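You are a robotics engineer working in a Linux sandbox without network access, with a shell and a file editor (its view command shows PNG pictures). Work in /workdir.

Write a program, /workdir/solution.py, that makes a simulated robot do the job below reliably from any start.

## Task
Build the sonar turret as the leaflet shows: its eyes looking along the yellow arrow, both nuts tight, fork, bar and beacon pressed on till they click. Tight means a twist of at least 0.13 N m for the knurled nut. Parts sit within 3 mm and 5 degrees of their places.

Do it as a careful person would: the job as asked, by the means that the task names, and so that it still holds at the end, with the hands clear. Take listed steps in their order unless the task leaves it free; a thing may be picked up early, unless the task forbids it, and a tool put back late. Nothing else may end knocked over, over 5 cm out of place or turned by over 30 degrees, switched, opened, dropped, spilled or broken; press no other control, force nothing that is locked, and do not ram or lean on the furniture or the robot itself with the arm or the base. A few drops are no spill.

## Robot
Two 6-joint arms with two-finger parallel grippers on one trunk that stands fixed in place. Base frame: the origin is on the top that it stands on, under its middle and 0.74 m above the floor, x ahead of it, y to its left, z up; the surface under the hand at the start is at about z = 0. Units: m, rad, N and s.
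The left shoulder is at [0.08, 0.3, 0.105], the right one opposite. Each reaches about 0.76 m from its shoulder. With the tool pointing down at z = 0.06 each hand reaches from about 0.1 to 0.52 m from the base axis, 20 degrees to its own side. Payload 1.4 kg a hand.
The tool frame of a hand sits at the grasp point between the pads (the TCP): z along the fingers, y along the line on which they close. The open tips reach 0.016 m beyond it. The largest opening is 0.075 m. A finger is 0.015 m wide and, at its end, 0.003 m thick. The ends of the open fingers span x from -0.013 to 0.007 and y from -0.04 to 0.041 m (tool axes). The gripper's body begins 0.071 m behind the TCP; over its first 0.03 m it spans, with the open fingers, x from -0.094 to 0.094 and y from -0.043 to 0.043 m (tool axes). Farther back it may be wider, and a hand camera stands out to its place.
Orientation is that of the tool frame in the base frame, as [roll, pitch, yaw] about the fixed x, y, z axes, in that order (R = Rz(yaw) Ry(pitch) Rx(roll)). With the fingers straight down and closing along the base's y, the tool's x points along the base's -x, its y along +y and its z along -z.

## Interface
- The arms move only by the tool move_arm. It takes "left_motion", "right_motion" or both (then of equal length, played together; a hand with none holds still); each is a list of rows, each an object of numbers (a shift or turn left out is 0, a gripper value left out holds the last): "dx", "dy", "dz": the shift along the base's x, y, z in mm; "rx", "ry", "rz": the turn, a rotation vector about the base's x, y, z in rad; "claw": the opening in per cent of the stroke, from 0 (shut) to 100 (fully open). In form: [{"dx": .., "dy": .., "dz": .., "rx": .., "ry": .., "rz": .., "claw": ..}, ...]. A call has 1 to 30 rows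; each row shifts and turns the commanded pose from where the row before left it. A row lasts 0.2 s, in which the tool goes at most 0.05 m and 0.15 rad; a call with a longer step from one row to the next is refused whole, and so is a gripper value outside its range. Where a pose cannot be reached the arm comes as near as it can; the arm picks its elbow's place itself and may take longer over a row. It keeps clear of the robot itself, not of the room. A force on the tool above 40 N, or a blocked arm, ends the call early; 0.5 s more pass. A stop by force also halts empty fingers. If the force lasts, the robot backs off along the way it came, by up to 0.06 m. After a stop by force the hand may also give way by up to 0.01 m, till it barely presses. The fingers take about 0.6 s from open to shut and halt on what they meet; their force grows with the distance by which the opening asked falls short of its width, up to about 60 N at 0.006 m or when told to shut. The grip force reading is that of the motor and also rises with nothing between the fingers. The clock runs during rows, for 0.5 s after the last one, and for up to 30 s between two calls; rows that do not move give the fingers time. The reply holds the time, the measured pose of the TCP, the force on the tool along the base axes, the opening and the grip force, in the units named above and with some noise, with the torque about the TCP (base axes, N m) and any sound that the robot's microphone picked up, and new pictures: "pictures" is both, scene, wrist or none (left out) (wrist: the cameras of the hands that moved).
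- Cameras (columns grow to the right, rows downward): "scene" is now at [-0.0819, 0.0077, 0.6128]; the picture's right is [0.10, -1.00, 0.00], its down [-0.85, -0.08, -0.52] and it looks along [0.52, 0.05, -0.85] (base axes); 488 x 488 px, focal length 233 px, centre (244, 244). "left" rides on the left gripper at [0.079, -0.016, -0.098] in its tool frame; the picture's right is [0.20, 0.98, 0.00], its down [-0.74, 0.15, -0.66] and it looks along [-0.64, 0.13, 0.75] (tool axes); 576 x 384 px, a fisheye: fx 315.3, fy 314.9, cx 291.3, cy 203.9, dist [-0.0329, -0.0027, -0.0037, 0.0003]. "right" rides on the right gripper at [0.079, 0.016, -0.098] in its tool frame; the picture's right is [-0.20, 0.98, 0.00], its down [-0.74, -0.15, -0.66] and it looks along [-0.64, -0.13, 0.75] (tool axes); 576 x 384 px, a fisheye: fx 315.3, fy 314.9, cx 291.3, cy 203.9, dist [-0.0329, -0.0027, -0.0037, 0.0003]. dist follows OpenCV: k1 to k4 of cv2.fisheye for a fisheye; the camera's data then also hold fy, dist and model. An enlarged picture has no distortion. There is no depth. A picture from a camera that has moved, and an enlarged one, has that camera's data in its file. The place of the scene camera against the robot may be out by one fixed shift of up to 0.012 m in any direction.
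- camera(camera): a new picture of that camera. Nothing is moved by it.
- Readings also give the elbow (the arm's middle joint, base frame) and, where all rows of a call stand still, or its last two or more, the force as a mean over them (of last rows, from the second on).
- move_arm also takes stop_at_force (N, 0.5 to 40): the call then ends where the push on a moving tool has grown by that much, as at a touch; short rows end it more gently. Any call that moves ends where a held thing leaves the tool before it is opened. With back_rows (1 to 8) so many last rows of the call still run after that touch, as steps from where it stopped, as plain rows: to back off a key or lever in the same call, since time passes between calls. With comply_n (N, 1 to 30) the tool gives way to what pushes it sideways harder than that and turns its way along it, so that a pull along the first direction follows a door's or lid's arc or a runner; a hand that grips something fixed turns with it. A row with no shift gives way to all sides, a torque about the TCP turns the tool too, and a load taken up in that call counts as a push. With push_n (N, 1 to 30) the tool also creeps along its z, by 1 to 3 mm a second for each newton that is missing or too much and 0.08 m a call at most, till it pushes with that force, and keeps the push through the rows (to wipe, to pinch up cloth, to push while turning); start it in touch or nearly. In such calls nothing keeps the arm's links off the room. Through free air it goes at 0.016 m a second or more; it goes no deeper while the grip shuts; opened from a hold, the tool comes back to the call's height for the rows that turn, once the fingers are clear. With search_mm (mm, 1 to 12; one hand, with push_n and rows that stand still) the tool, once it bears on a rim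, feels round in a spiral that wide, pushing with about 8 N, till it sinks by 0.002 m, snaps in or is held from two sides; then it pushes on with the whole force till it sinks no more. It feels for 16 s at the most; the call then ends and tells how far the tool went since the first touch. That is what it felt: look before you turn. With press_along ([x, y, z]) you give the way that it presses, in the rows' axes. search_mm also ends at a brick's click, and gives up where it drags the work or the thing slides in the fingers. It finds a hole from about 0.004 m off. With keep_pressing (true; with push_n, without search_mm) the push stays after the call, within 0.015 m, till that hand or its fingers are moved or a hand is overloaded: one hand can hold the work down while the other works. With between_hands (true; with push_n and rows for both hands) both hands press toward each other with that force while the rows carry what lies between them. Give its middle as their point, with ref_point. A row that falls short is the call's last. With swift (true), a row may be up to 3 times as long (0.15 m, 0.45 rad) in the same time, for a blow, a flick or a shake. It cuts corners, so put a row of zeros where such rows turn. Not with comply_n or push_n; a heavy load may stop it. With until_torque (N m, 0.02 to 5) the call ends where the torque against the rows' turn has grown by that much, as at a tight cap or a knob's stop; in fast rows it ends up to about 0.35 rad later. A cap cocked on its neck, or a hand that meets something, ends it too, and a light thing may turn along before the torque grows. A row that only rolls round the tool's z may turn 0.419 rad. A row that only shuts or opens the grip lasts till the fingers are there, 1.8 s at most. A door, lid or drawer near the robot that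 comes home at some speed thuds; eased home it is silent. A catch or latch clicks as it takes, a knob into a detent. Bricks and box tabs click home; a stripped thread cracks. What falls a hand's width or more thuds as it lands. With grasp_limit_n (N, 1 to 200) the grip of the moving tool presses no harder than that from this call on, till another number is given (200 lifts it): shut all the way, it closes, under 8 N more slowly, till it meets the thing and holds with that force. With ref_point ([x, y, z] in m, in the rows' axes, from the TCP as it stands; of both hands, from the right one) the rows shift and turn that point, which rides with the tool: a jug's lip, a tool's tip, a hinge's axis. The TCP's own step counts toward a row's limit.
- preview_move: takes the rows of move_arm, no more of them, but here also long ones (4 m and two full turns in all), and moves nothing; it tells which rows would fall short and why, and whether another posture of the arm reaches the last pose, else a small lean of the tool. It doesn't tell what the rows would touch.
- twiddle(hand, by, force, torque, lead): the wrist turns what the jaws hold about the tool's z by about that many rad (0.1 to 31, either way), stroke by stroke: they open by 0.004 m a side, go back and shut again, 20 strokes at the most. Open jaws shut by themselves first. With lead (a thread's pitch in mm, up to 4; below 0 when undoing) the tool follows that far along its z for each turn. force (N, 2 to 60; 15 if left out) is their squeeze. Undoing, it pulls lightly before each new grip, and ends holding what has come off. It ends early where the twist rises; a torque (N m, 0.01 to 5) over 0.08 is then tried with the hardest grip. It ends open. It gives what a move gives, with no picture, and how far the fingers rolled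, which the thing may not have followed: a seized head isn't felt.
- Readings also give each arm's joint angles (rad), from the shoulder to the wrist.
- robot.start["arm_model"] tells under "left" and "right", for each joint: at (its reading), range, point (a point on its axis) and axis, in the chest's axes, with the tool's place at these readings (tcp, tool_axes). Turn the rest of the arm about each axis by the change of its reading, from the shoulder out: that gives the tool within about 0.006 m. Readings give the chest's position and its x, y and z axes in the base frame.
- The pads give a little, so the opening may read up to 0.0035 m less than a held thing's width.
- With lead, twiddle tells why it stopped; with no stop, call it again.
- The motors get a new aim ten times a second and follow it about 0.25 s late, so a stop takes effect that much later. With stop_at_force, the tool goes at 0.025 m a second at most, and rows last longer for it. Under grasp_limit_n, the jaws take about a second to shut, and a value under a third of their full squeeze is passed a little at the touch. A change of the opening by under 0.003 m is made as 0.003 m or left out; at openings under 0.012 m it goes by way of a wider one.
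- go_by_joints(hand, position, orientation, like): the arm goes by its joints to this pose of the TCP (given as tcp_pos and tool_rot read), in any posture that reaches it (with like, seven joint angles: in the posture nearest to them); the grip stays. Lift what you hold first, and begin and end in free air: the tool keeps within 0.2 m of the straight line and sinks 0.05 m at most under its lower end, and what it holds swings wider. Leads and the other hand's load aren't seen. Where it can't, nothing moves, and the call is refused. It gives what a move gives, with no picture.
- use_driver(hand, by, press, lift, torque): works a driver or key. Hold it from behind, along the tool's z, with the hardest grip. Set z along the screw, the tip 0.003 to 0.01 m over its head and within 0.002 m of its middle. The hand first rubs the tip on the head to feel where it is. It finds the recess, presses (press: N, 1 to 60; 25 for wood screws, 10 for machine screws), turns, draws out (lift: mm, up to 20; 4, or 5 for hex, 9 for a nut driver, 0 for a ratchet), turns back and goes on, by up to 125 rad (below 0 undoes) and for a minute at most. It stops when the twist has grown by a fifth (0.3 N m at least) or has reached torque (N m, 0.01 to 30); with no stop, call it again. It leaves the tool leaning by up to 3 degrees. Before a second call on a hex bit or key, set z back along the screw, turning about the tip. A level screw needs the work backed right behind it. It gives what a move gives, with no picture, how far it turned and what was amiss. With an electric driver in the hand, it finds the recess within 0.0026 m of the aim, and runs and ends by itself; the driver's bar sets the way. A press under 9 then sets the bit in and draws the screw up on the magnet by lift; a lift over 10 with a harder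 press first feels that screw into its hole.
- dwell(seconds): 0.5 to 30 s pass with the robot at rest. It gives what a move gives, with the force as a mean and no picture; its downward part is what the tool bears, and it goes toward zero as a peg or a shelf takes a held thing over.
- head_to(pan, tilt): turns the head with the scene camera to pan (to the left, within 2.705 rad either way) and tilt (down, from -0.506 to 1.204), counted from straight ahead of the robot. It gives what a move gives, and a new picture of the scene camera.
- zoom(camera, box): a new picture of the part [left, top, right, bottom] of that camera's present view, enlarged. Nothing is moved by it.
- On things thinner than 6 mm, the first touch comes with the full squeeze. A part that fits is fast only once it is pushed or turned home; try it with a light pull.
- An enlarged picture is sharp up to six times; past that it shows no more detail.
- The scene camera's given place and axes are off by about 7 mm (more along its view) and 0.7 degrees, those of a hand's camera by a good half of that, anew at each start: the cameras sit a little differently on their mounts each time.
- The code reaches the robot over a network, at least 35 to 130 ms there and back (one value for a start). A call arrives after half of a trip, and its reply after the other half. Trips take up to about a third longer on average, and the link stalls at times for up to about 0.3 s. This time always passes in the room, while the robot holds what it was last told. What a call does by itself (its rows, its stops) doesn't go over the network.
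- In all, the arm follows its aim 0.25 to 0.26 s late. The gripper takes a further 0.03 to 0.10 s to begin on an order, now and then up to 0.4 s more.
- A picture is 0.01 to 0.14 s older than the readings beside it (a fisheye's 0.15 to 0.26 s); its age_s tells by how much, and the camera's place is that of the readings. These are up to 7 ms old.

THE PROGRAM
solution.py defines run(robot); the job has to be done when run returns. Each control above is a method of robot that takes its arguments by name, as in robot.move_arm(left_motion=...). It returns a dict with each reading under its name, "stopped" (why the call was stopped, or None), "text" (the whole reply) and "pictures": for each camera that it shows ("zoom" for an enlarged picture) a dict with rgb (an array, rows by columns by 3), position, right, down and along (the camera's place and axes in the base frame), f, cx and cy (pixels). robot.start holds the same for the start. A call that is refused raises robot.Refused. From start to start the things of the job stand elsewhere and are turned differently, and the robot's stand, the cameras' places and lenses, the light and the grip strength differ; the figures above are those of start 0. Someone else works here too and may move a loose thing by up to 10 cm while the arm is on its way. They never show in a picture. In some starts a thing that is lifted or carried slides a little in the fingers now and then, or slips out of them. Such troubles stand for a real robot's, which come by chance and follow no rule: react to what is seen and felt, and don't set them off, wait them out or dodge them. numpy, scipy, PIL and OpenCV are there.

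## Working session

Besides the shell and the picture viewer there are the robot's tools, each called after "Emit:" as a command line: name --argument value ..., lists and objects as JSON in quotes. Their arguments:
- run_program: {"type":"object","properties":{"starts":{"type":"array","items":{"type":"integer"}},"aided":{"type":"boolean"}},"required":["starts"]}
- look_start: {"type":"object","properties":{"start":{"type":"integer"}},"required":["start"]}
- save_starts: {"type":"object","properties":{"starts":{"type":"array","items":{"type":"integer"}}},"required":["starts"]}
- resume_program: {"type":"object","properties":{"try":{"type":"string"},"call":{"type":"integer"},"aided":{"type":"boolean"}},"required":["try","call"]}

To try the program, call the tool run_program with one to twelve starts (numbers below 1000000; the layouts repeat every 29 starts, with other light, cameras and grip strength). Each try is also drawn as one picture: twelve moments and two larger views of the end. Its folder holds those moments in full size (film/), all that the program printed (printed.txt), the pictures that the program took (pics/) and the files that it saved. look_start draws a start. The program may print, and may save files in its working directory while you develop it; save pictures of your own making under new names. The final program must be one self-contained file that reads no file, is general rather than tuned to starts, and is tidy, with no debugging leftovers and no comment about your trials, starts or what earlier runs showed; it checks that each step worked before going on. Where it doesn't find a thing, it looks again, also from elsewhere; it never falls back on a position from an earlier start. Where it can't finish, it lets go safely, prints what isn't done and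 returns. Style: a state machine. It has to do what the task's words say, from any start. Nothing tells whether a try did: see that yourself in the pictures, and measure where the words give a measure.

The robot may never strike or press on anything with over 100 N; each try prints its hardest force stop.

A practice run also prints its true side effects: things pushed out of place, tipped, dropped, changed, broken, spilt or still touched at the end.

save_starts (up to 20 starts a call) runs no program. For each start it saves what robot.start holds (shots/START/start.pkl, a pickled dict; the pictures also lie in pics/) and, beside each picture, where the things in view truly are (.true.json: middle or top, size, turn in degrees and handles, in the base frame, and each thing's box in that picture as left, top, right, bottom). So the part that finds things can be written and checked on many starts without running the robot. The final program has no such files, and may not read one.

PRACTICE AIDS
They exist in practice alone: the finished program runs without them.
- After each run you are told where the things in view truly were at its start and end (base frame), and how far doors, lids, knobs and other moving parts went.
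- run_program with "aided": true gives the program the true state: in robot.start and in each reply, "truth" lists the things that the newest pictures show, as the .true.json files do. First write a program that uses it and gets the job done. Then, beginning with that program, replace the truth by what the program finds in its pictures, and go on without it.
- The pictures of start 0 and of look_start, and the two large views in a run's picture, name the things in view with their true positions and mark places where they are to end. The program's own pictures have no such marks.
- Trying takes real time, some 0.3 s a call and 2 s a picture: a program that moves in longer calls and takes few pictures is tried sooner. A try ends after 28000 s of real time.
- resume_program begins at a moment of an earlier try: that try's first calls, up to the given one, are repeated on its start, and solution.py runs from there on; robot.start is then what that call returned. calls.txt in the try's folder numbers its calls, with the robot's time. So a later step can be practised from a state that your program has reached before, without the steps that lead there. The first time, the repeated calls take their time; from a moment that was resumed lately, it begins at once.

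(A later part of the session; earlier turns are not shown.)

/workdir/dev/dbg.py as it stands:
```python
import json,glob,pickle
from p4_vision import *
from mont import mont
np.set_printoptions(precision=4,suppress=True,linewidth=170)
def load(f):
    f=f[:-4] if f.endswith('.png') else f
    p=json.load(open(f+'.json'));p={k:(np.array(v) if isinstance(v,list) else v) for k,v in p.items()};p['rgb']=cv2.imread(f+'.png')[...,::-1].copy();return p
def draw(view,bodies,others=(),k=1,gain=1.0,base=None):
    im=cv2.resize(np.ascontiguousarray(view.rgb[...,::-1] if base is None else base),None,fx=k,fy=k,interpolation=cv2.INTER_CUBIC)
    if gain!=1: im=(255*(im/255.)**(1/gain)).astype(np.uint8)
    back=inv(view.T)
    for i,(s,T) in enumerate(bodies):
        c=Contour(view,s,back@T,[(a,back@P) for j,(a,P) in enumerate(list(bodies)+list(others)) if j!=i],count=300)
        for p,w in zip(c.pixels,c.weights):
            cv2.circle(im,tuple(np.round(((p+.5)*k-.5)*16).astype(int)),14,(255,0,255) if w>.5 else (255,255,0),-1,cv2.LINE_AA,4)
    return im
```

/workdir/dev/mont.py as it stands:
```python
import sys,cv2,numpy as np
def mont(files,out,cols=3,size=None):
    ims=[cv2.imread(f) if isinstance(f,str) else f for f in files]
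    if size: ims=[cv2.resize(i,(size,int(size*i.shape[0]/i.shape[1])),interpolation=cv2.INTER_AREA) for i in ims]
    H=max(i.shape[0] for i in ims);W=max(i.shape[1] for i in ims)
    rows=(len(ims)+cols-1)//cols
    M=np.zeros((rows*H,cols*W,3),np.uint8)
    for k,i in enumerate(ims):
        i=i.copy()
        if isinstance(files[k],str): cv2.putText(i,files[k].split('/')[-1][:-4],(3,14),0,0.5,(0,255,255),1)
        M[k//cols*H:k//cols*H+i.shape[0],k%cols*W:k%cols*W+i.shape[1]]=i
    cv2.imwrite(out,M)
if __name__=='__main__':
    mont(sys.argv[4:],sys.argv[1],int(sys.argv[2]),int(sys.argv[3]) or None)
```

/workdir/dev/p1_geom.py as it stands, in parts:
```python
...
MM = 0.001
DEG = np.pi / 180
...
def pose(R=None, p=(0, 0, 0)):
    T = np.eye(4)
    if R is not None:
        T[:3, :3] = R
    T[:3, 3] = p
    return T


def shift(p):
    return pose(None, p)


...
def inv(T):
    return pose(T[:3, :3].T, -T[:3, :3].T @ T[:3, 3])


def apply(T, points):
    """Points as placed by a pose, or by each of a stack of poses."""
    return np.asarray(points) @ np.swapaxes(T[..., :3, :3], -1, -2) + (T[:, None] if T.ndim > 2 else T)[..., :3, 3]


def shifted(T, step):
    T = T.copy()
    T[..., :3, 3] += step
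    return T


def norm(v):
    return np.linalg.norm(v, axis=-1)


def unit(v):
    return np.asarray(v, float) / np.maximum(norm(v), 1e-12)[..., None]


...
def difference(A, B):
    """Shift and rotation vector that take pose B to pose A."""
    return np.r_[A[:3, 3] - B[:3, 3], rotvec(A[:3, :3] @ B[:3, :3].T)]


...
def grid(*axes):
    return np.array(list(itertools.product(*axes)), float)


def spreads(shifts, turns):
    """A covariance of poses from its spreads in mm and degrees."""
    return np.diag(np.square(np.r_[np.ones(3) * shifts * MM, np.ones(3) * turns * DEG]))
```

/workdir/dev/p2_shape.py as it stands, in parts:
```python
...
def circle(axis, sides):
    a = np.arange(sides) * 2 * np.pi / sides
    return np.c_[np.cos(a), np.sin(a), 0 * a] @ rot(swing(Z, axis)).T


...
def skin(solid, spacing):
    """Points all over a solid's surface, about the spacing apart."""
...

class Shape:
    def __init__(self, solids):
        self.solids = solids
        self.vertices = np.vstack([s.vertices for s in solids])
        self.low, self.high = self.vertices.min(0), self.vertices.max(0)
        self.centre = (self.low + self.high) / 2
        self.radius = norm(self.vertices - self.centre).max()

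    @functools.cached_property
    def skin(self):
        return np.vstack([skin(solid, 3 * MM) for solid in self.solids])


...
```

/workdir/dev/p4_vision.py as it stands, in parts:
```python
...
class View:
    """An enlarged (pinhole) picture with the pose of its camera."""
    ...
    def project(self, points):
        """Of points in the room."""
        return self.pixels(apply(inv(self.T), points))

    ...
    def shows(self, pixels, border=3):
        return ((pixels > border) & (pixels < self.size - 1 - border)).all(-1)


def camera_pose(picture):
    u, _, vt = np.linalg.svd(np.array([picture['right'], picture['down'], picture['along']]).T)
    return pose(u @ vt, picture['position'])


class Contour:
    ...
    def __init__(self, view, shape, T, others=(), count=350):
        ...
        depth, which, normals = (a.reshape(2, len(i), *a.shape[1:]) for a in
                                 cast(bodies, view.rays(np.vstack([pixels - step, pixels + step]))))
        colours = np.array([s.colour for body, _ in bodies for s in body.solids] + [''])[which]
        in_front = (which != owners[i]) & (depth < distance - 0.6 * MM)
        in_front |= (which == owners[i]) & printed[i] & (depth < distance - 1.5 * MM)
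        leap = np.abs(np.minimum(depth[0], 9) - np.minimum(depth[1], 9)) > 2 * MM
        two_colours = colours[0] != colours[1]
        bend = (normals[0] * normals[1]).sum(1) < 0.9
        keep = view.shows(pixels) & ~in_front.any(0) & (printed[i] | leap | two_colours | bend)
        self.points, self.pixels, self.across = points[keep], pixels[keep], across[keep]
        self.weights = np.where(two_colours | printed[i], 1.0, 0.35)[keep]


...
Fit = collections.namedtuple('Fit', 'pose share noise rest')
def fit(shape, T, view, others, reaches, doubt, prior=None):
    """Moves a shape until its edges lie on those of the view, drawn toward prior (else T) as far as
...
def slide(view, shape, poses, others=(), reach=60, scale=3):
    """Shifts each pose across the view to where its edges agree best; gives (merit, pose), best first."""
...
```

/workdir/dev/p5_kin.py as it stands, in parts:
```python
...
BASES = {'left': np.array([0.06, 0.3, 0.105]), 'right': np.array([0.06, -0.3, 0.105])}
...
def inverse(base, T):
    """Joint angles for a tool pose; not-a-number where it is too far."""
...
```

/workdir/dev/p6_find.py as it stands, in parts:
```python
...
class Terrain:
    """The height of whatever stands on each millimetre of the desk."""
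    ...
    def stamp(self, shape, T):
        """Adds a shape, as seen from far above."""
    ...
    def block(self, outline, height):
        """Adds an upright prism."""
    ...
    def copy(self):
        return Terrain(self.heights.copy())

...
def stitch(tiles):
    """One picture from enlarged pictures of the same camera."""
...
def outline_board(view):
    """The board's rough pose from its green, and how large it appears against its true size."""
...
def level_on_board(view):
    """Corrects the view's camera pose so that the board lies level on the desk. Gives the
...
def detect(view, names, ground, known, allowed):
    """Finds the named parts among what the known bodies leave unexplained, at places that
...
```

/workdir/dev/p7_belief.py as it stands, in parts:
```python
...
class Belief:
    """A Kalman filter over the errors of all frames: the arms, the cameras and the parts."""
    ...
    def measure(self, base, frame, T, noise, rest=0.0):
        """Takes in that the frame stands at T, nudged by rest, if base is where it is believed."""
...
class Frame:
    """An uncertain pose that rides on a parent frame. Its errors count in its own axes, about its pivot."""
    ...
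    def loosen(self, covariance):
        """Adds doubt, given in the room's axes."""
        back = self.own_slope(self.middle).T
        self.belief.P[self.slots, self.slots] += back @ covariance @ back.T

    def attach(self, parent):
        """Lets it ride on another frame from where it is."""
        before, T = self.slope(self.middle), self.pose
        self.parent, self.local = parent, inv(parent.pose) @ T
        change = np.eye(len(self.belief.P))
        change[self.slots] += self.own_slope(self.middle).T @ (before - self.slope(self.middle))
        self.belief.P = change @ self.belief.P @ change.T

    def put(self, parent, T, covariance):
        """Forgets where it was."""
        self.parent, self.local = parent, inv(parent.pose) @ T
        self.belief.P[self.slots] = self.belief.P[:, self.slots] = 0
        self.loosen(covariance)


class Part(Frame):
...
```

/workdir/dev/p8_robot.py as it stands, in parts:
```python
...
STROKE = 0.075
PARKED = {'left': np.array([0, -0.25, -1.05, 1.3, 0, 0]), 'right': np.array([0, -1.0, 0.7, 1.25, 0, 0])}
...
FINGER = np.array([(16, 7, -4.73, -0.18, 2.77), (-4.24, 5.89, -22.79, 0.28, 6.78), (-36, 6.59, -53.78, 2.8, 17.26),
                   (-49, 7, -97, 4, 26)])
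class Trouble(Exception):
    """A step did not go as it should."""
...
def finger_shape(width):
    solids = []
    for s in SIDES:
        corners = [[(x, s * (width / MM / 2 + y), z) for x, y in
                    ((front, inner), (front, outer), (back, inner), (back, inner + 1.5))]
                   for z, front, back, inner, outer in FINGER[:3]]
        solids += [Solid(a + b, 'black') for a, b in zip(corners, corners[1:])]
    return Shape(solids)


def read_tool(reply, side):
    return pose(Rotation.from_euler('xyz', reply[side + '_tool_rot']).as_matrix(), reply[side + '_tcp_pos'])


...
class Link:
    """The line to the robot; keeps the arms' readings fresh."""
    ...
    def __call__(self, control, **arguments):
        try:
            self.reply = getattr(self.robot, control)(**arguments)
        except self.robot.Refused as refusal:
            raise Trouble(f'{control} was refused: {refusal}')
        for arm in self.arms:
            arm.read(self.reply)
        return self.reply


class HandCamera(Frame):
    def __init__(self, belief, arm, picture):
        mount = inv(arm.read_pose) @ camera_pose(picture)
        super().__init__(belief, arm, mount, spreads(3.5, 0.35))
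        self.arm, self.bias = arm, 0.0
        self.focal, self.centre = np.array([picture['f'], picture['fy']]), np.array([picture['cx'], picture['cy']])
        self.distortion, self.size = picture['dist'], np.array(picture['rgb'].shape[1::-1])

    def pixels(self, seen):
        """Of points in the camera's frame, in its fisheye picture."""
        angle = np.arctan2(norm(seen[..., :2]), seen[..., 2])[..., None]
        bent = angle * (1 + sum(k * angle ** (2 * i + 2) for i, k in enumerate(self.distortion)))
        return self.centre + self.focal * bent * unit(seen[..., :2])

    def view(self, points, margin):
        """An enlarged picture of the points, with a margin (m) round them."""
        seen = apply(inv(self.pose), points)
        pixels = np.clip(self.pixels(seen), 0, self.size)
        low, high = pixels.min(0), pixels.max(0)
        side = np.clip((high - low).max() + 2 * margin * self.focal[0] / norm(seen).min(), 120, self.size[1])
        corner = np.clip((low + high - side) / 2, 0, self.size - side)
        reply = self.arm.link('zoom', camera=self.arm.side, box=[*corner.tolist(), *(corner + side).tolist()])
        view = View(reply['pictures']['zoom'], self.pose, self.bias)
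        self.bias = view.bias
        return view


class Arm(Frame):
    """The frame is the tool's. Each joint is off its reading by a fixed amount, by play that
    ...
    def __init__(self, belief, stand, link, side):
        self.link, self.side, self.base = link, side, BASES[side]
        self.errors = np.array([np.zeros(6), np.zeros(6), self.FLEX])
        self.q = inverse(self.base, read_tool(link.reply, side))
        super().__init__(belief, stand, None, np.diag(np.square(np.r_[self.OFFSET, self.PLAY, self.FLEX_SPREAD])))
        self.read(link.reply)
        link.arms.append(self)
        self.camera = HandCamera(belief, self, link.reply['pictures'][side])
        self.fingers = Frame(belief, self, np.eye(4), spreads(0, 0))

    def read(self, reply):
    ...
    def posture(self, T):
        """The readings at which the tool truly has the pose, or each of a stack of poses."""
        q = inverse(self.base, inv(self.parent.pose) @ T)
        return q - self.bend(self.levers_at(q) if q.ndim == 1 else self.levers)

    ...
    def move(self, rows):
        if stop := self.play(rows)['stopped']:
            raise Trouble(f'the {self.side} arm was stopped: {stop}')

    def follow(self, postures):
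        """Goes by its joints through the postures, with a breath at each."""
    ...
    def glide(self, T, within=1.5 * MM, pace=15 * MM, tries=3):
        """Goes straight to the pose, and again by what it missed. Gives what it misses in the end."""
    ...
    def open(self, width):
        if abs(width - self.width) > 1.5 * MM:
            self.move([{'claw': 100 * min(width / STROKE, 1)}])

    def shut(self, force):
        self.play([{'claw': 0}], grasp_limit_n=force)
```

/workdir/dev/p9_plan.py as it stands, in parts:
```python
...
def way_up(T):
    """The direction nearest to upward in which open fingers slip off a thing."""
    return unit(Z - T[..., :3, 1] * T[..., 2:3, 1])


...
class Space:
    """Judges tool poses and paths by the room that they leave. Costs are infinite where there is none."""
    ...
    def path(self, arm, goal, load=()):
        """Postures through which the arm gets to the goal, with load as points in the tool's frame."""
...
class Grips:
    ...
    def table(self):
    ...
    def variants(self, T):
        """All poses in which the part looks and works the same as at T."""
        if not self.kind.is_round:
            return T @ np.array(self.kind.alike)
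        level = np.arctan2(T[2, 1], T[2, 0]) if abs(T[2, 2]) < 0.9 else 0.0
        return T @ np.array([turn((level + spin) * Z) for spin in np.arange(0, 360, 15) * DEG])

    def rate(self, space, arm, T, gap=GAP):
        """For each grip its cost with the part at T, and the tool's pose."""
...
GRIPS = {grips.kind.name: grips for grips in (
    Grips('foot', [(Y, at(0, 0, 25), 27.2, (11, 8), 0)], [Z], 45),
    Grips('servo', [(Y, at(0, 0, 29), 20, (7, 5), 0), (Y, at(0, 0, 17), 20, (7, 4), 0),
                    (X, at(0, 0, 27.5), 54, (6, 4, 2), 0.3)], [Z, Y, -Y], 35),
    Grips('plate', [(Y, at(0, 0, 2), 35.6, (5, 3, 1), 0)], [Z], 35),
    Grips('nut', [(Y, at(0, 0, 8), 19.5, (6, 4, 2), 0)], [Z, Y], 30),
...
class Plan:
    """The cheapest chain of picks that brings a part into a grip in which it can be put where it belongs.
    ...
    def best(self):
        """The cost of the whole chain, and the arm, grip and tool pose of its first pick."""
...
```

```bash
cd /workdir/dev; python - <<'EOF'
s=open('p8_robot.py').read()
s=s.replace("        self.fingers = Frame(belief, self, np.eye(4), spreads(0, 0))\n","        self.fingers = Fingers(belief, self, np.eye(4), spreads(0, 0), finger_shape(STROKE).centre)\n")
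s=s.replace('''class HandCamera(Frame):''','''class Fingers(Frame):
    name = 'fingers'

    @property
    def shape(self):
        return finger_shape(self.parent.width)


class HandCamera(Frame):''')
s=s.replace("norm(seen).min(), 120,","norm(seen).min(), 160,")
open('p8_robot.py','w').write(s)
EOF
cat > pa_bench.py <<'EOF'
from p9_plan import *


# ---------------------------------------------------------------- the workplace, and looking at it

NAMES = ('foot', 'servo', 'plate', 'nut', 'nut', 'fork', 'sensor', 'bar', 'beacon')
DOWN = np.diag([-1.0, 1, -1])
FOUND = 0.5

# Round the board, as x span, y span and height: the walls, the spools, the shirt and the sloping leaflet.
KEEP_OUT = [((-0.9, 0.9), (0.32, 0.6), 1.0), ((-0.9, -0.585), (-0.45, 0.6), 1.0), ((0.63, 0.9), (-0.45, 0.6), 1.0),
            ((0.54, 0.65), (-0.45, 0.32), 0.15), ((-0.6, -0.34), (-0.18, 0.14), 0.135)]
KEEP_OUT += [((-0.212, 0.212), (0.135 + h / 2, 0.33), h + 0.01) for h in np.arange(0, 0.27, 0.01)]
WORK_AREA = (-0.36, 0.36), (-0.27, 0.17)


class Bench:
    def __init__(self, robot):
        self.link, self.belief = Link(robot), Belief()
        self.room = Frame(self.belief, None, np.eye(4), spreads(0, 0))
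        self.stand = Frame(self.belief, self.room, np.eye(4), spreads((15, 15, 1), (0.2, 0.2, 0.8)))
        self.left, self.right = self.arms = [Arm(self.belief, self.stand, self.link, side) for side in BASES]
        self.parts = [Part(self.belief, name) for name in NAMES]
        self.board = self.ground = self.overlook = None
        self.boxes, self.calibrated = [], set()

    def bodies(self, without=()):
        """What may hide a part."""
        bodies = [(part.shape, part.pose) for part in self.parts if part.parent and part not in without]
        return bodies + [(shape, shift(-1.5 * MM * Z) @ self.board) for shape in (BOARD, HOLDERS, RISERS)]

    def terrain(self, without=()):
        terrain = self.ground.copy()
        for base in BASES.values():
            terrain.block(apply(self.stand.pose, base + grid((-0.04, 0.04), (-0.102, 0.102), (0,))), 0.008)
            terrain.block(apply(self.stand.pose, base + 0.052 * circle(Z, 12)), 0.17)
        terrain.block(apply(self.stand.pose, 0.06 * circle(Z, 12)), 0.04)
        terrain.block(apply(self.stand.pose, 0.032 * circle(Z, 12)), 1.0)
        for part in self.parts:
            if part.parent and part.parent not in self.arms and part not in without:
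                terrain.stamp(part.shape, part.pose)
        return terrain

    def space(self, without=()):
        return Space(self.terrain(without))

    # -------- with the scene camera

    def aim_head(self):
        """Turns the head to the board and finds it. The board's level defines the room."""
        board = outline_board(View(self.link.robot.start['pictures']['scene']))[0]
        for pan in (0.0, 0.5, -0.5) if board is None else (np.arctan2(board[1, 3], board[0, 3] + 0.13), 0.0):
            view = View(self.link('head_to', pan=float(pan), tilt=1.0)['pictures']['scene'])
            board, scale = outline_board(view)
            if board is None or not 0.85 < scale < 1.15:
                continue
            self.boxes = tile_boxes(view, apply(board, grid(*WORK_AREA, (0,))))
            view = self.overview()
            board, share = level_on_board(view)
            if share > 0.4:
                self.board, self.overlook, self.ground = board, view.T, Terrain()
                for shape in (BOARD, HOLDERS, RISERS):
                    self.ground.stamp(shape, board)
                for xs, ys, height in KEEP_OUT:
                    self.ground.block(apply(board, grid(xs, ys, (0,))), height)
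                return view
        raise Trouble('the parts board is not to be seen')

    def overview(self):
        tiles = [self.link('zoom', camera='scene', box=box)['pictures']['zoom'] for box in self.boxes]
        return View(stitch(tiles), self.overlook)

    def may_lie_at(self, point):
        x, y, _ = apply(inv(self.board), point)
        return abs(x) < 0.42 and -0.4 < y < (0.15 if abs(x) < 0.24 else 0.3)

    def find_missing(self, view, doubt, hidden=()):
        """Looks in a view for the parts whose places are unknown."""
        missing = [part for part in self.parts if not part.parent]
        known = [(part.shape, part.pose) for part in self.parts if part.parent] + [(HOLDERS, self.board), *hidden]
        for name, T, _ in detect(view, [part.name for part in missing], self.ground, known, self.may_lie_at):
            part = next(part for part in missing if part.name == name and not part.parent)
            part.put(self.room, T, doubt)

    # -------- with a hand's camera

    def match(self, arm, view, thing, extra=0.0, starts=None):
        """Fits a part or the fingers to a hand's view, near where they are believed to be."""
        view.T = arm.camera.pose
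        others = self.bodies([thing]) + ([] if thing is arm.fingers else [(arm.fingers.shape, arm.pose)])
        doubt = self.belief.doubt(arm.camera, thing) + extra
        per_mm = view.f * MM / norm(thing.middle - view.T[:3, 3])
        reach = min(3 * np.sqrt(np.linalg.eigvalsh(doubt[:3, :3])[-1]) + MM, 0.05)
        blur = np.sqrt(np.linalg.eigvalsh(doubt[3:, 3:])[-1]) * thing.shape.radius
        first = int(np.clip(per_mm * (0.6 + blur / MM), 4, 14))
        reaches = [r for r in (first, 9, 6) if r <= first] + [4, 3, 2]
        fits = [Fit(thing.pose, 0.0, None, None)]
        for start in [thing.pose] if starts is None else starts:
            for _, T in slide(view, thing.shape, [start], others, reach / MM * per_mm, max(1, round(per_mm / 2))):
                fits.append(fit(thing.shape, T, view, others, reaches, 4 * doubt + spreads(0.3, 0.5), start))
        return max(fits, key=lambda result: result.share)

    def accept(self, arm, thing, result):
        """Takes a fit into the belief. If it is far from what was believed, the thing has moved."""
        ray = unit(thing.middle - arm.camera.middle)
        noise = result.noise + spreads(0.1, 0.25) + block_diag((0.5 * MM) ** 2 * np.outer(ray, ray), np.zeros((3, 3)))
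        if thing is not arm.fingers and thing.kind.is_round:
            noise[3:, 3:] += np.outer(result.pose[:3, 2], result.pose[:3, 2])
        pivot = shift(thing.pivot)
        error = difference(result.pose @ pivot, thing.pose @ pivot) + result.rest
        surprise = error @ np.linalg.solve(self.belief.doubt(arm.camera, thing) + noise, error)
        if surprise > 40 and thing is not arm.fingers:
            thing.loosen(spreads(5, 5))
        self.belief.measure(arm.camera, thing, result.pose, noise, result.rest)

    def sight(self, arm, view, thing, extra=0.0):
        result = self.match(arm, view, thing, extra)
        if result.share > FOUND:
            self.accept(arm, thing, result)
        return result.share > FOUND

    def picture(self, arm, things, margin=6 * MM):
        margin += 2 * max(np.sqrt(np.diag(self.belief.doubt(arm.camera, thing))[:3].max()) for thing in things)
        return arm.camera.view(np.vstack([apply(thing.pose, thing.shape.vertices) for thing in things]), margin)

    def look(self, arm, things):
        """One picture of the things; tells for each whether it is where it is believed to be."""
        view = self.picture(arm, things)
        return [self.sight(arm, view, thing) for thing in things]

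    def vantages(self, arm, space, point, distance):
        """Costs and postures from which a hand's camera has the point in view."""
        attitudes = [rot(yaw * Z) @ rot(pitch * Y) @ DOWN
                     for yaw, pitch in grid(range(0, 360, 30), (15, 0, -20, -40)) * DEG]
        tools = np.array([pose(R, point - R[:, 2] * distance) for R in attitudes])
        costs = space.costs(arm, shifted(tools, -0.015 * Z), STROKE, 0.015)
        return costs[np.isfinite(costs)], arm.posture(tools[np.isfinite(costs)])

    def travel(self, arm, space, goal):
        load = [apply(part.local, part.shape.skin[::7]) for part in self.parts if part.parent is arm]
        arm.follow(space.path(arm, goal, *load))

    def calibrate(self, arm, marks):
        """Finds where a hand's camera sits, from its fingers, and how the arm errs, from views of parts."""
        space, visited = self.space(), []
        for distance, width in ((0.13, STROKE), (0.1, 0.035), (0.1, 0.06), (0.09, None)):
            costs, postures = self.vantages(arm, space, marks[0].middle, distance)
            if not len(costs):
                continue
            novelty = np.min([norm((postures - q) * (1, 1, 1, 2, 1, 1)) for q in visited] or [0], 0)
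            self.travel(arm, space, postures[(costs - np.minimum(novelty, 1.5)).argmin()])
            if width:
                arm.open(width)
                tips = arm.fingers.shape.vertices[arm.fingers.shape.vertices[:, 2] > -0.01]
                self.sight(arm, arm.camera.view(apply(arm.pose, tips), 0.01), arm.fingers)
            else:
                arm.move([{}])
            if any(self.look(arm, marks)):
                visited.append(arm.q)
        return len(visited) > 1


def tile_boxes(view, corners):
    """Boxes for enlarged pictures that together cover an area of the scene camera's view."""
    outline = cv2.convexHull(view.project(corners).astype(np.float32))
    side = view.size[0] * view.f / 1050
    low, high = np.maximum(outline.min((0, 1)), 0), np.minimum(outline.max((0, 1)), view.size)
    counts = np.minimum(np.ceil((high - low) / (side - 2)), (view.size - 2) // (side - 2)).astype(int)
    first = np.clip((low + high - counts * (side - 2)) / 2, 0, view.size - counts * (side - 2) - 2)
    boxes = []
    for corner in first + grid(*map(range, counts)) * (side - 2):
        square = cv2.convexHull((corner + side * grid((0, 1), (0, 1))).astype(np.float32))
        if cv2.intersectConvexConvex(outline, square)[0] > 30:
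            boxes.append([*corner.tolist(), *(corner + side).tolist()])
    return boxes
EOF
cat > harness.py <<'EOF'
"""development wrapper: counts calls, draws fits, checkpoints"""
import sys,os,pickle,time,glob
from pa_bench import *
import pa_bench
from dbg import draw
np.set_printoptions(precision=2,suppress=True,linewidth=170)
U=np.r_[[1000]*3,[180/np.pi]*3]
LOG=open('log.txt','a',buffering=1)
def log(*a): print(f'[{S.n}]',*a,file=LOG)
class S: n=0;k=0;truth={}
class Proxy:
    def __init__(s,robot): s.r=robot;s.start=robot.start;s.Refused=robot.Refused
    def __getattr__(s,name):
        if name.startswith('_'): raise AttributeError
        def f(**kw):
            r=getattr(s.r,name)(**kw);S.n+=1
            o={k:v for k,v in kw.items() if 'motion' not in k and k not in('box','camera')}
            extra=[l for l in r['text'].split('\n') if l.split(':')[0] not in r and l.strip() and name not in('zoom','head_to')]
            if r['stopped'] or extra or (o and name!='head_to'): log(name,o,r['stopped'],extra)
            return r
        return f
_match=Bench.match
def match(self,arm,view,thing,extra=0.0,starts=None):
    d=np.sqrt(np.diag(self.belief.doubt(arm.camera,thing)))*U
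    r=_match(self,arm,view,thing,extra,starts)
    e=difference(r.pose@shift(thing.pivot),thing.pose@shift(thing.pivot))*U
    log(f'  see {thing.name} {r.share:.2f} e',e,'doubt',d)
    im=draw(view,[(thing.shape,r.pose)],self.bodies([thing])+([] if thing is arm.fingers else [(arm.fingers.shape,arm.pose)]),gain=1.3)
    cv2.putText(im,f'{S.n} {thing.name} {r.share:.2f}',(5,22),0,.8,(0,255,255),2)
    os.makedirs('fits',exist_ok=True);S.k+=1;cv2.imwrite(f'fits/{S.n:03d}_{S.k%10}{thing.name}.jpg',im,[1,85])
    return r
Bench.match=match
class Pk(pickle.Pickler):
    def persistent_id(s,o):
        if isinstance(o,Proxy):return('robot',)
        for nm,D in(('K',KINDS),('S',SHAPES),('G',GRIPS)):
            if isinstance(o,(Kind,Shape,Grips)):
                for k,v in D.items():
                    if v is o:return(nm,k)
        if isinstance(o,np.ndarray) and o.size>1e6:
            import zlib;return('A',zlib.compress(o.tobytes(),1),o.shape,o.dtype.str)
def save(obj,tag):
    Pk(open(f'ck_{S.n:03d}_{tag}.pkl','wb')).dump((S.n,obj));log('checkpoint',tag)
def restore(path,proxy):
    class Up(pickle.Unpickler):
        def persistent_load(s,p):
            if p[0]=='robot':return proxy
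            if p[0]=='A':
                import zlib;return np.frombuffer(zlib.decompress(p[1]),p[3]).reshape(p[2]).copy()
            return{'K':KINDS,'S':SHAPES,'G':GRIPS}[p[0]][p[1]]
    S.n,obj=Up(open(sorted(glob.glob(path))[-1],'rb')).load();return obj
EOF
cat > /workdir/solution.py <<'EOF'
import os;os.environ['OMP_NUM_THREADS']='1';os.environ['OPENBLAS_NUM_THREADS']='1'
import sys;sys.path.insert(0,'/workdir/dev')
from harness import *
def run(robot):
    b=Bench(Proxy(robot))
    b.left.follow([np.array([0,-.3,-.1,1.4,0,0]),PARKED['left']]);b.right.follow([PARKED['right']])
    v=b.aim_head();b.find_missing(v,spreads(1.5,3))
    for p in b.parts: log(p.name,p.middle*1000 if p.parent else None)
    save(b,'survey')
    b.calibrate(b.left,[b.parts[0]])
    log(b.left.errors/DEG,difference(b.stand.pose,np.eye(4))*U)
    save(b,'cal')
    print(open('log.txt').read())
EOF
```

```text
(no output)
```

Emit:
run_program --starts '[0]'

```text
start 0: the program crashed; ended at 6 s after 4 calls; force stops 0; side effects: none; picture: runs/014_start0/film.png
truly, at the start (base frame, m): turret foot middle [0.309, 0.108, 0.041], turned -135.0 degrees; blue pan servo middle [0.407, 0.284, 0.034], turned -52.0 degrees; clamp plate middle [0.458, 0.186, 0.025], turned -135.0 degrees; sonar sensor middle [0.219, 0.067, 0.019], turned 166.0 degrees; knurled nut middle [0.53, 0.24, 0.017], turned 31.0 degrees; knurled nut middle [0.447, 0.11, 0.017], turned 5.0 degrees; sensor fork middle [0.277, 0.212, 0.016], turned -152.0 degrees; top bar middle [0.267, -0.132, 0.019], turned -144.0 degrees; red beacon middle [0.198, 0.228, 0.009], turned -177.0 degrees; turret parts board middle [0.341, 0.077, 0.013], turned -135.0 degrees; leaflet middle [0.504, -0.087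, 0.133], turned -135.0 degrees; teal club t-shirt middle [0.695, 0.439, 0.043], its own corners (two of the hem, then the upper outer ends) [[0.779, 0.532, 0.009], [0.692, 0.413, 0.002], [0.69, 0.582, 0.003], [0.797, 0.453, 0.001]], the middle of its top edge [0.583, 0.367, 0.011], 13% lying open
truly, at the end (base frame, m): turret foot middle [0.309, 0.108, 0.041], turned -135.0 degrees; blue pan servo middle [0.407, 0.284, 0.034], turned -52.0 degrees; clamp plate middle [0.458, 0.186, 0.025], turned -135.0 degrees; sonar sensor middle [0.219, 0.067, 0.019], turned 166.0 degrees; knurled nut middle [0.53, 0.24, 0.017], turned 31.0 degrees; knurled nut middle [0.447, 0.11, 0.017], turned 5.0 degrees; sensor fork middle [0.277, 0.212, 0.016], turned -152.0 degrees; top bar middle [0.267, -0.132, 0.019], turned -144.0 degrees; red beacon middle [0.198, 0.228, 0.009], turned -177.0 degrees; leaflet middle [0.504, -0.087, 0.133], turned -135.0 degrees; turret parts board middle [0.341, 0.077, 0.013], turned -135.0 degrees
Traceback (most recent call last):
  File "solution.py", line 7, in run
    v=b.aim_head();b.find_missing(v,spreads(1.5,3))
  File "/workdir/dev/pa_bench.py", line 58, in aim_head
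    view = self.overview()
  File "/workdir/dev/pa_bench.py", line 70, in overview
    tiles = [self.link('zoom', camera='scene', box=box)['pictures']['zoom'] for box in self.boxes]
             ~~~~~~~~~^^^^^^^^^^^^^^^^^^^^^^^^^^^^^^^^^
  File "/workdir/dev/p8_robot.py", line 57, in __call__
    arm.read(self.reply)
    ~~~~~~~~^^^^^^^^^^^^
  File "/workdir/dev/p8_robot.py", line 116, in read
    self.read_pose, self.width = read_tool(reply, self.side), reply[self.side + '_grip_width']
                                 ~~~~~~~~~^^^^^^^^^^^^^^^^^^
  File "/workdir/dev/p8_robot.py", line 31, in read_tool
    return pose(Rotation.from_euler('xyz', reply[side + '_tool_rot']).as_matrix(), reply[side + '_tcp_pos'])
                                           ~~~~~^^^^^^^^^^^^^^^^^^^^
KeyError: 'left_tool_rot'
```

```bash
cd /workdir/dev; python - <<'EOF'
s=open('p8_robot.py').read()
s=s.replace('''        for arm in self.arms:
            arm.read(self.reply)
        return self.reply''','''        for arm in self.arms if control != 'zoom' else ():
            arm.read(self.reply)
        return self.reply''')
s=s.replace('''        mount = inv(arm.read_pose) @ camera_pose(picture)
        super().__init__(belief, arm, mount, spreads(3.5, 0.35))''','''        self.given_mount = inv(arm.read_pose) @ camera_pose(picture)
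        super().__init__(belief, arm, self.given_mount, spreads(3.5, 0.35))''')
s=s.replace('''        reply = self.arm.link('zoom', camera=self.arm.side, box=[*corner.tolist(), *(corner + side).tolist()])
        view = View(reply['pictures']['zoom'], self.pose, self.bias)''','''        bounds = [*corner.tolist(), *(corner + side).tolist()]
        picture = self.arm.link('zoom', camera=self.arm.side, box=bounds)['pictures']['zoom']
        self.arm.reckon(camera_pose(picture) @ inv(self.given_mount))
        view = View(picture, self.pose, self.bias)''')
s=s.replace('''        self.read_pose, self.width = read_tool(reply, self.side), reply[self.side + '_grip_width']
        q = inverse(self.base, self.read_pose)
''','''        self.width = reply[self.side + '_grip_width']
        self.reckon(read_tool(reply, self.side))

    def reckon(self, read_pose):
        self.read_pose, q = read_pose, inverse(self.base, read_pose)
''')
open('p8_robot.py','w').write(s)
EOF
```

```text
(no output)
```

Emit:
run_program --starts '[0]'

```text
start 0: the program ran to its end; ended at 33 s after 24 calls; force stops 0; side effects: none; picture: runs/015_start0/film.png
truly, at the start (base frame, m): turret foot middle [0.309, 0.108, 0.041], turned -135.0 degrees; blue pan servo middle [0.407, 0.284, 0.034], turned -52.0 degrees; clamp plate middle [0.458, 0.186, 0.025], turned -135.0 degrees; sonar sensor middle [0.219, 0.067, 0.019], turned 166.0 degrees; knurled nut middle [0.53, 0.24, 0.017], turned 31.0 degrees; knurled nut middle [0.447, 0.11, 0.017], turned 5.0 degrees; sensor fork middle [0.277, 0.212, 0.016], turned -152.0 degrees; top bar middle [0.267, -0.132, 0.019], turned -144.0 degrees; red beacon middle [0.198, 0.228, 0.009], turned -177.0 degrees; turret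 parts board middle [0.341, 0.077, 0.013], turned -135.0 degrees; leaflet middle [0.504, -0.087, 0.133], turned -135.0 degrees; teal club t-shirt middle [0.695, 0.439, 0.043], its own corners (two of the hem, then the upper outer ends) [[0.779, 0.532, 0.009], [0.692, 0.413, 0.002], [0.69, 0.582, 0.003], [0.797, 0.453, 0.001]], the middle of its top edge [0.583, 0.367, 0.011], 13% lying open
truly, at the end (base frame, m): turret foot middle [0.309, 0.108, 0.041], turned -135.0 degrees; blue pan servo middle [0.407, 0.284, 0.034], turned -52.0 degrees; clamp plate middle [0.458, 0.186, 0.025], turned -135.0 degrees; sonar sensor middle [0.219, 0.067, 0.019], turned 166.0 degrees; knurled nut middle [0.53, 0.24, 0.017], turned 31.0 degrees; knurled nut middle [0.447, 0.11, 0.017], turned 5.0 degrees; sensor fork middle [0.277, 0.212, 0.016], turned -152.0 degrees; top bar middle [0.267, -0.132, 0.019], turned -144.0 degrees; red beacon middle [0.198, 0.228, 0.009], turned -177.0 degrees; turret parts board middle [0.341, 0.077, 0.013], turned -135.0 degrees; leaflet middle [0.504, -0.087, 0.133], turned -135.0 degrees
[10] foot [308.01 109.18  39.3 ]
[10] servo [404.06 284.58  34.25]
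[10] plate [455.13 186.38  25.42]
[10] nut [527.32 240.55  17.09]
[10] nut [444.47 110.85  17.22]
[10] fork [274.   212.6   15.79]
[10] sensor [216.42  67.1   19.9 ]
[10] bar [ 264.8  -131.89   19.34]
[10] beacon [194.34 228.69   8.82]
[10] checkpoint survey
[12]   see fingers 0.65 e [ 1.64 -1.94 -1.82 -0.5  -0.23  0.24] doubt [3.52 3.58 3.58 0.35 0.35 0.35]
[13]   see foot 0.79 e [ 0.75 -0.4  -5.09  2.4  -0.18 -5.67] doubt [19.74 20.1  12.81  3.79  3.84  4.82]
[16]   see fingers 0.71 e [-0.09 -0.19 -0.02  0.08  0.08  0.19] doubt [0.13 0.48 0.23 0.23 0.21 0.24]
[17]   see foot 0.84 e [ 2.03 -1.83 -0.67 -1.12 -0.6   0.08] doubt [3.21 3.16 2.34 0.94 0.78 0.68]
[20]   see fingers 0.71 e [-0.09  0.22 -0.35 -0.   -0.15  0.05] doubt [0.08 0.21 0.31 0.18 0.18 0.17]
[21]   see foot 0.75 e [-1.75 -1.83 -1.83  0.42 -0.2  -0.27] doubt [3.32 2.61 2.12 0.61 0.62 0.58]
[24]   see foot 0.86 e [-0.41  0.62  1.26 -0.06 -0.2  -0.16] doubt [2.35 1.85 2.39 0.47 0.61 0.54]
[24] [[ 0.31 -0.16 -0.65  0.56 -0.7  -6.09]
 [-0.01  0.04  0.01 -0.03  0.   -0.07]
 [ 3.    2.63  2.86  2.75  2.99  3.  ]] [ 1.44  6.45  0.11  0.   -0.03  0.09]
[24] checkpoint cal
```

```bash
cd /workdir; cat > fm.sh <<'EOF'
#!/bin/bash
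# fm.sh run cols size pattern...
r=$1;c=$2;s=$3;shift 3
f=();for p in "$@"; do f+=($(ls /workdir/runs/$r/fits/$p)); done
python /workdir/dev/mont.py /workdir/pics/m.png $c $s "${f[@]}"
EOF
chmod +x fm.sh; ./fm.sh 015_start0 4 380 '*.jpg'
```

```text
(no output)
```

View /workdir/pics/m.png

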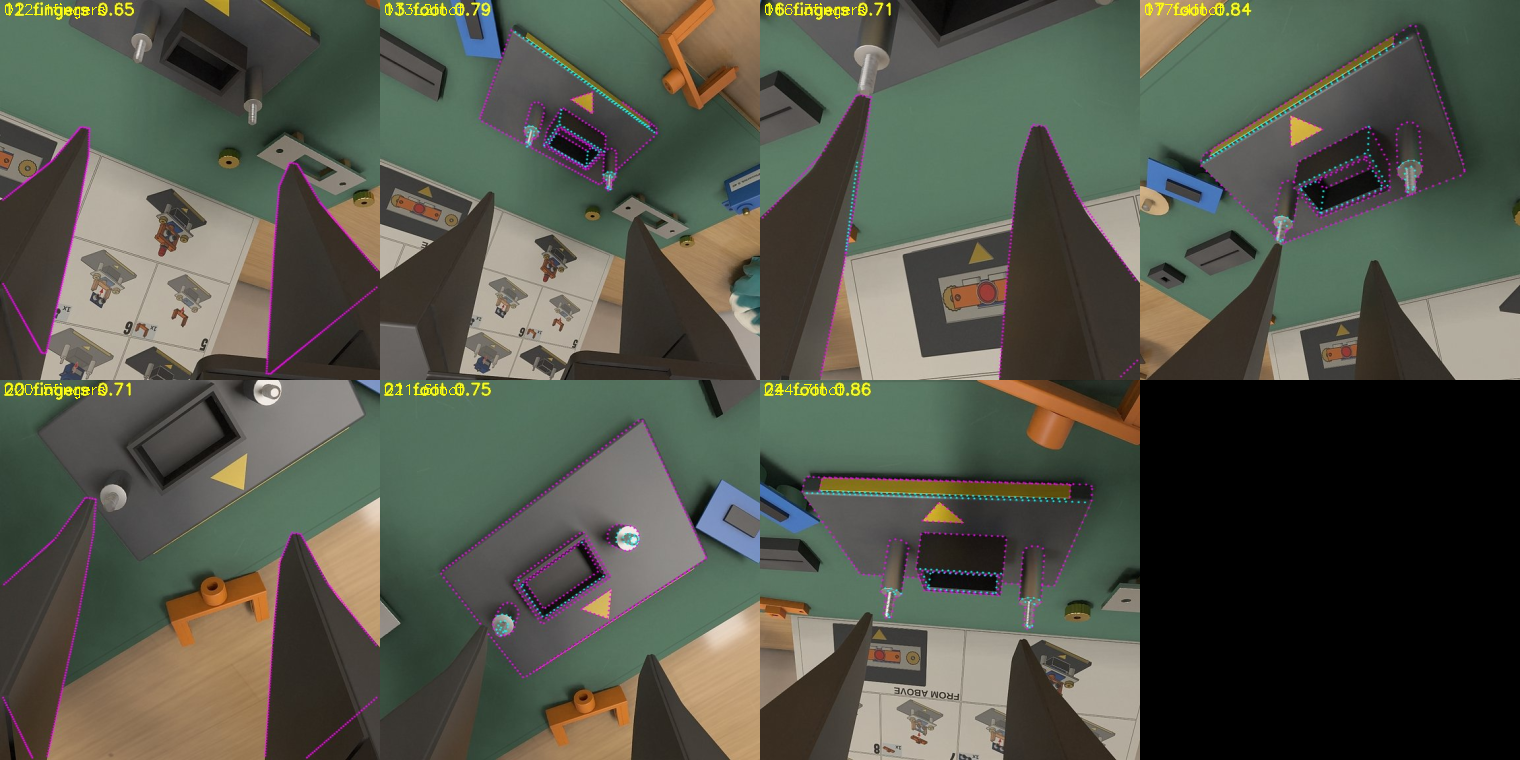

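```bash
cd /workdir/dev; python - <<'EOF'
s=open('p2_shape.py').read()
s=s.replace('''class Shape:
    def __init__(self, solids):
        self.solids = solids
''','''class Shape:
    """Below the floor, its solids are too rough to be matched with pictures."""

    def __init__(self, solids, floor=-np.inf):
        self.solids, self.floor = solids, floor
''')
open('p2_shape.py','w').write(s)
s=open('p4_vision.py').read()
s=s.replace("keep = view.shows(pixels) & ~in_front.any(0) & (printed[i] | leap | two_colours | bend)\n","keep = view.shows(pixels) & ~in_front.any(0) & (printed[i] | leap | two_colours | bend)\n        keep &= points[:, 2] > shape.floor\n")
open('p4_vision.py','w').write(s)
s=open('p8_robot.py').read()
s=s.replace("for z, front, back, inner, outer in FINGER[:3]]","for z, front, back, inner, outer in FINGER]").replace("    return Shape(solids)\n","    return Shape(solids, floor=-24 * MM)\n")
open('p8_robot.py','w').write(s)
EOF
cat > xs.py <<'EOF'
from harness import *
def rel(arm,T): return difference(arm.pose,T)*U
def force(b,arm):
    r=b.link.reply;return np.array(r.get(arm.side+'_mean force',r[arm.side+'_contact_force'])),np.array(r[arm.side+'_ft_torque'])
def pick(b,part,seat,limit=90):
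    g=GRIPS[part.name];t=time.time();space=b.space([part]);arm=b.left
    c,tools=g.rate(space,arm,seat,GAP/2);c=np.where(tools[...,:3,2]@seat[:3,2]<-np.cos(limit*DEG),c,np.inf)
    plan=Plan(g,space,{arm:c,b.right:c+np.inf},part.pose);cost,arm,grip,tool=plan.best()
    log('plan',part.name,round(cost,2),arm.side,grip,'direct',c[grip],'t',round(time.time()-t,1))
    w=g.table[1][grip];G=inv(part.pose)@tool;up=way_up(tool)
    b.travel(arm,b.space(),arm.posture(shifted(tool,up*HOVER)));arm.open(w+2*GAP)
    b.look(arm,[part]);log('m',arm.glide(shifted(part.pose@G,up*.012),pace=.02)*1e3)
    b.look(arm,[part]);log('m',arm.glide(part.pose@G,.7*MM,.008)*1e3)
    arm.shut(g.force);log('width',arm.width*1e3,w*1e3,b.link.reply[arm.side+'_grip_force'],rel(arm,part.pose@G))
    R=np.kron(np.eye(2),arm.pose[:3,:3])
    part.attach(arm);part.loosen(R@spreads((.5,2,.5),(3,2,3))@R.T)
    b.belief.measure(arm,part,arm.pose@inv(G),R@spreads((5,.4,5),(1.5,10,1.5))@R.T)
    arm.glide(shifted(arm.pose,HOVER*Z),3*MM,.012,1);b.look(arm,[part])
    return plan,arm
def align(b,arm,part,base,seat,entry,marks,short=0):
    g=GRIPS[part.name];space=b.space()
    tools=shifted(g.variants(base.pose@seat),short*Z)@inv(part.local);c=space.costs(arm,tools,arm.width,GAP/2)
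    seat=inv(base.pose)@g.variants(base.pose@seat)[c.argmin()];log('goal cost',c.min())
    aim=lambda h:base.pose@shift(h*Z)@seat@inv(part.local)
    b.travel(arm,space,arm.posture(aim(entry+.018)));b.look(arm,marks)
    for k in range(4):
        log('m',arm.glide(aim(entry+.003),.3*MM,.008,4)*1e3);arm.move([{}])
        v=b.picture(arm,[part,base]);[b.sight(arm,v,t) for t in marks+[part]]
        e=rel(arm,aim(entry+.003));log('off',e)
        if norm(e[:2])<.4:break
    return seat,aim
def where(b,part,base,seat):
    e=difference(inv(base.pose)@part.pose,seat)*U;log('WHERE',part.name,e);return e
def release(b,arm,part,base,seat,marks):
    part.attach(base);arm.open(arm.width+.008);part.loosen(spreads(1.5,2))
    arm.glide(shifted(arm.pose,.03*Z),3*MM,.01,1);b.look(arm,marks+[part]);where(b,part,base,seat)
EOF
cat > /workdir/solution.py <<'EOF'
import os;os.environ['OMP_NUM_THREADS']='1';os.environ['OPENBLAS_NUM_THREADS']='1'
import sys;sys.path.insert(0,'/workdir/dev')
from xs import *
def run(robot):
    b=restore('/workdir/runs/015_start0/ck_*cal.pkl',Proxy(robot))
    foot,servo,plate,n1,n2,fork,sensor,bar,beacon=b.parts
    try:
        for part,seat,entry,marks in((servo,shift(at(-10,0,12.3)*MM),.0197,[foot]),(plate,shift(at(-10,0,41)*MM),.0152,[foot,servo])):
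            plan,arm=pick(b,part,foot.pose@seat,25)
            seat,aim=align(b,arm,part,foot,seat,entry,marks)
            for h in (entry-.004,entry/2,.002,0,-.001):
                arm.glide(aim(h),.3*MM,.004,1);log(h,rel(arm,aim(h)),*force(b,arm))
            release(b,arm,part,foot,seat,marks);save(b,part.name)
    finally: print(open('log.txt').read())
EOF
```

```text
(no output)
```

Emit:
resume_program --try "015_start0" --call 24

```text
start 0: the program ran to its end; ended at 110 s after 73 calls; force stops 0; side effects: none; picture: runs/016_start0/film.png
truly, at the start (base frame, m): turret foot middle [0.309, 0.108, 0.041], turned -135.0 degrees; blue pan servo middle [0.407, 0.284, 0.034], turned -52.0 degrees; clamp plate middle [0.458, 0.186, 0.025], turned -135.0 degrees; sonar sensor middle [0.219, 0.067, 0.019], turned 166.0 degrees; knurled nut middle [0.53, 0.24, 0.017], turned 31.0 degrees; knurled nut middle [0.447, 0.11, 0.017], turned 5.0 degrees; sensor fork middle [0.277, 0.212, 0.016], turned -152.0 degrees; top bar middle [0.267, -0.132, 0.019], turned -144.0 degrees; red beacon middle [0.198, 0.228, 0.009], turned -177.0 degrees; turret parts board middle [0.341, 0.077, 0.013], turned -135.0 degrees; leaflet middle [0.504, -0.087, 0.133], turned -135.0 degrees; teal club t-shirt middle [0.695, 0.439, 0.043], its own corners (two of the hem, then the upper outer ends) [[0.779, 0.532, 0.009], [0.692, 0.413, 0.002], [0.69, 0.582, 0.003], [0.797, 0.453, 0.001]], the middle of its top edge [0.583, 0.367, 0.011], 13% lying open
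truly, at the end (base frame, m): turret foot middle [0.309, 0.108, 0.041], turned -135.0 degrees; blue pan servo middle [0.316, 0.116, 0.049], turned -135.0 degrees; clamp plate middle [0.316, 0.116, 0.057], turned -135.0 degrees; sonar sensor middle [0.219, 0.067, 0.019], turned 166.0 degrees; knurled nut middle [0.53, 0.24, 0.017], turned 31.0 degrees; knurled nut middle [0.447, 0.11, 0.017], turned 5.0 degrees; sensor fork middle [0.277, 0.212, 0.016], turned -152.0 degrees; top bar middle [0.267, -0.132, 0.019], turned -144.0 degrees; red beacon middle [0.198, 0.228, 0.009], turned -177.0 degrees; turret parts board middle [0.341, 0.077, 0.013], turned -135.0 degrees; leaflet middle [0.504, -0.087, 0.133], turned -135.0 degrees
.2] [0.02 0.   0.  ]
[63] 0.002 [-0.09 -0.39 -0.61  0.03  0.34  0.06] [-2.   0.8 -1.1] [-0.01 -0.04  0.02]
[64] 0 [-0.05 -0.6   1.16 -0.29  0.08 -0.  ] [ 0.7 -1.1 -0.3] [0.02 0.03 0.  ]
[65] -0.001 [-0.12 -0.61  2.05 -0.4  -0.16  0.05] [ 0.  -1.5  3.5] [0.1  0.05 0.01]
[68]   see foot 0.89 e [ 0.93 -0.28  0.65 -0.33 -0.19 -0.07] doubt [1.59 1.62 1.08 0.35 0.35 0.39]
[68]   see servo 0.84 e [ 0.75  1.41 -0.17  0.52  0.36 -0.07] doubt [1.89 1.91 1.71 2.02 2.02 2.02]
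[68] WHERE servo [-0.68 -0.41  0.54 -0.31 -0.08  0.  ]
[68] checkpoint servo
[68] plan plate 0.15 left (np.int64(0), np.int64(47)) direct 0.0892726353964071 t 0.2
[71]   see plate 0.79 e [-0.98  0.31 -5.92 -0.14  1.53 -0.09] doubt [2.74 2.85 2.72 3.06 3.08 3.13]
[74] m 1.5979737112727963
[75]   see plate 0.88 e [ 0.03 -0.1  -0.93 -0.24 -0.09 -0.05] doubt [1.83 1.25 1.24 0.5  0.55 0.41]
[78] m 0.6922528712794213
[79] move_arm {'grasp_limit_n': 35} None []
[79] width 35.0 35.6 30.8 [-0.14  0.26 -0.64  0.08  0.37  0.04]
[81]   see plate 0.85 e [-0.3  -0.43 -0.15 -0.22 -0.11  0.06] doubt [0.86 0.84 1.04 1.69 1.7  1.35]
[81] goal cost 0.0884774997941855
[83]   see foot 0.87 e [-0.81 -0.25  0.04  0.11  0.17 -0.08] doubt [1.99 1.77 1.19 0.4  0.45 0.47]
[83]   see servo 0.85 e [-0.13 -0.17 -0.51  0.07 -0.03  0.  ] doubt [0.32 0.42 0.78 0.48 0.47 0.42]
[87] m 1.2005747970050444
[89]   see foot 0.89 e [-0.2  -0.09 -0.   -0.08 -0.01 -0.06] doubt [1.5  1.17 0.88 0.29 0.35 0.35]
[89]   see servo 0.86 e [ 0.36  0.01 -0.43  0.02 -0.08 -0.27] doubt [0.24 0.29 0.45 0.44 0.43 0.36]
[89]   see plate 0.90 e [-0.06 -0.08  0.1  -0.01  0.02  0.03] doubt [0.2  0.27 0.36 0.33 0.31 0.25]
[89] off [-0.35 -0.08 -1.31  0.02  0.15  0.23]
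[90] 0.0112 [-0.27  0.35  1.69 -0.12 -0.05  0.09] [ 0.6 -0.3  1. ] [-0.01  0.02  0.01]
[91] 0.0076 [-0.07 -0.76  1.44  0.1   0.06 -0.29] [-1.2 -0.2  1.3] [-0.02  0.    0.02]
[92] 0.002 [ 0.53 -0.04  6.63 -0.41 -0.48 -0.28] [0.9 0.1 6.2] [ 0.13  0.03 -0.01]
[93] 0 [ 0.35 -0.44  8.24 -0.6  -0.34 -0.11] [ 1.  -0.7 12. ] [ 0.18  0.12 -0.01]
[94] -0.001 [-0.26 -0.92  8.42 -0.67 -0.69 -0.15] [ 1.1  1.2 15.8] [ 0.17  0.12 -0.01]
[97]   see foot 0.83 e [-0.73 -0.44 -0.05  0.04  0.   -0.19] doubt [1.7  1.37 1.08 0.33 0.39 0.38]
[97]   see servo 0.75 e [-0.11  0.13 -0.09  0.59 -0.06  0.26] doubt [0.23 0.28 0.45 0.35 0.35 0.33]
[97]   see plate 0.88 e [-0.08  1.13 -6.34  0.87  1.17  0.32] doubt [1.92 1.76 1.73 2.03 2.03 2.03]
[97] WHERE plate [ 0.23 -0.14  1.61 -0.36 -0.23  0.2 ]
[97] checkpoint plate
```

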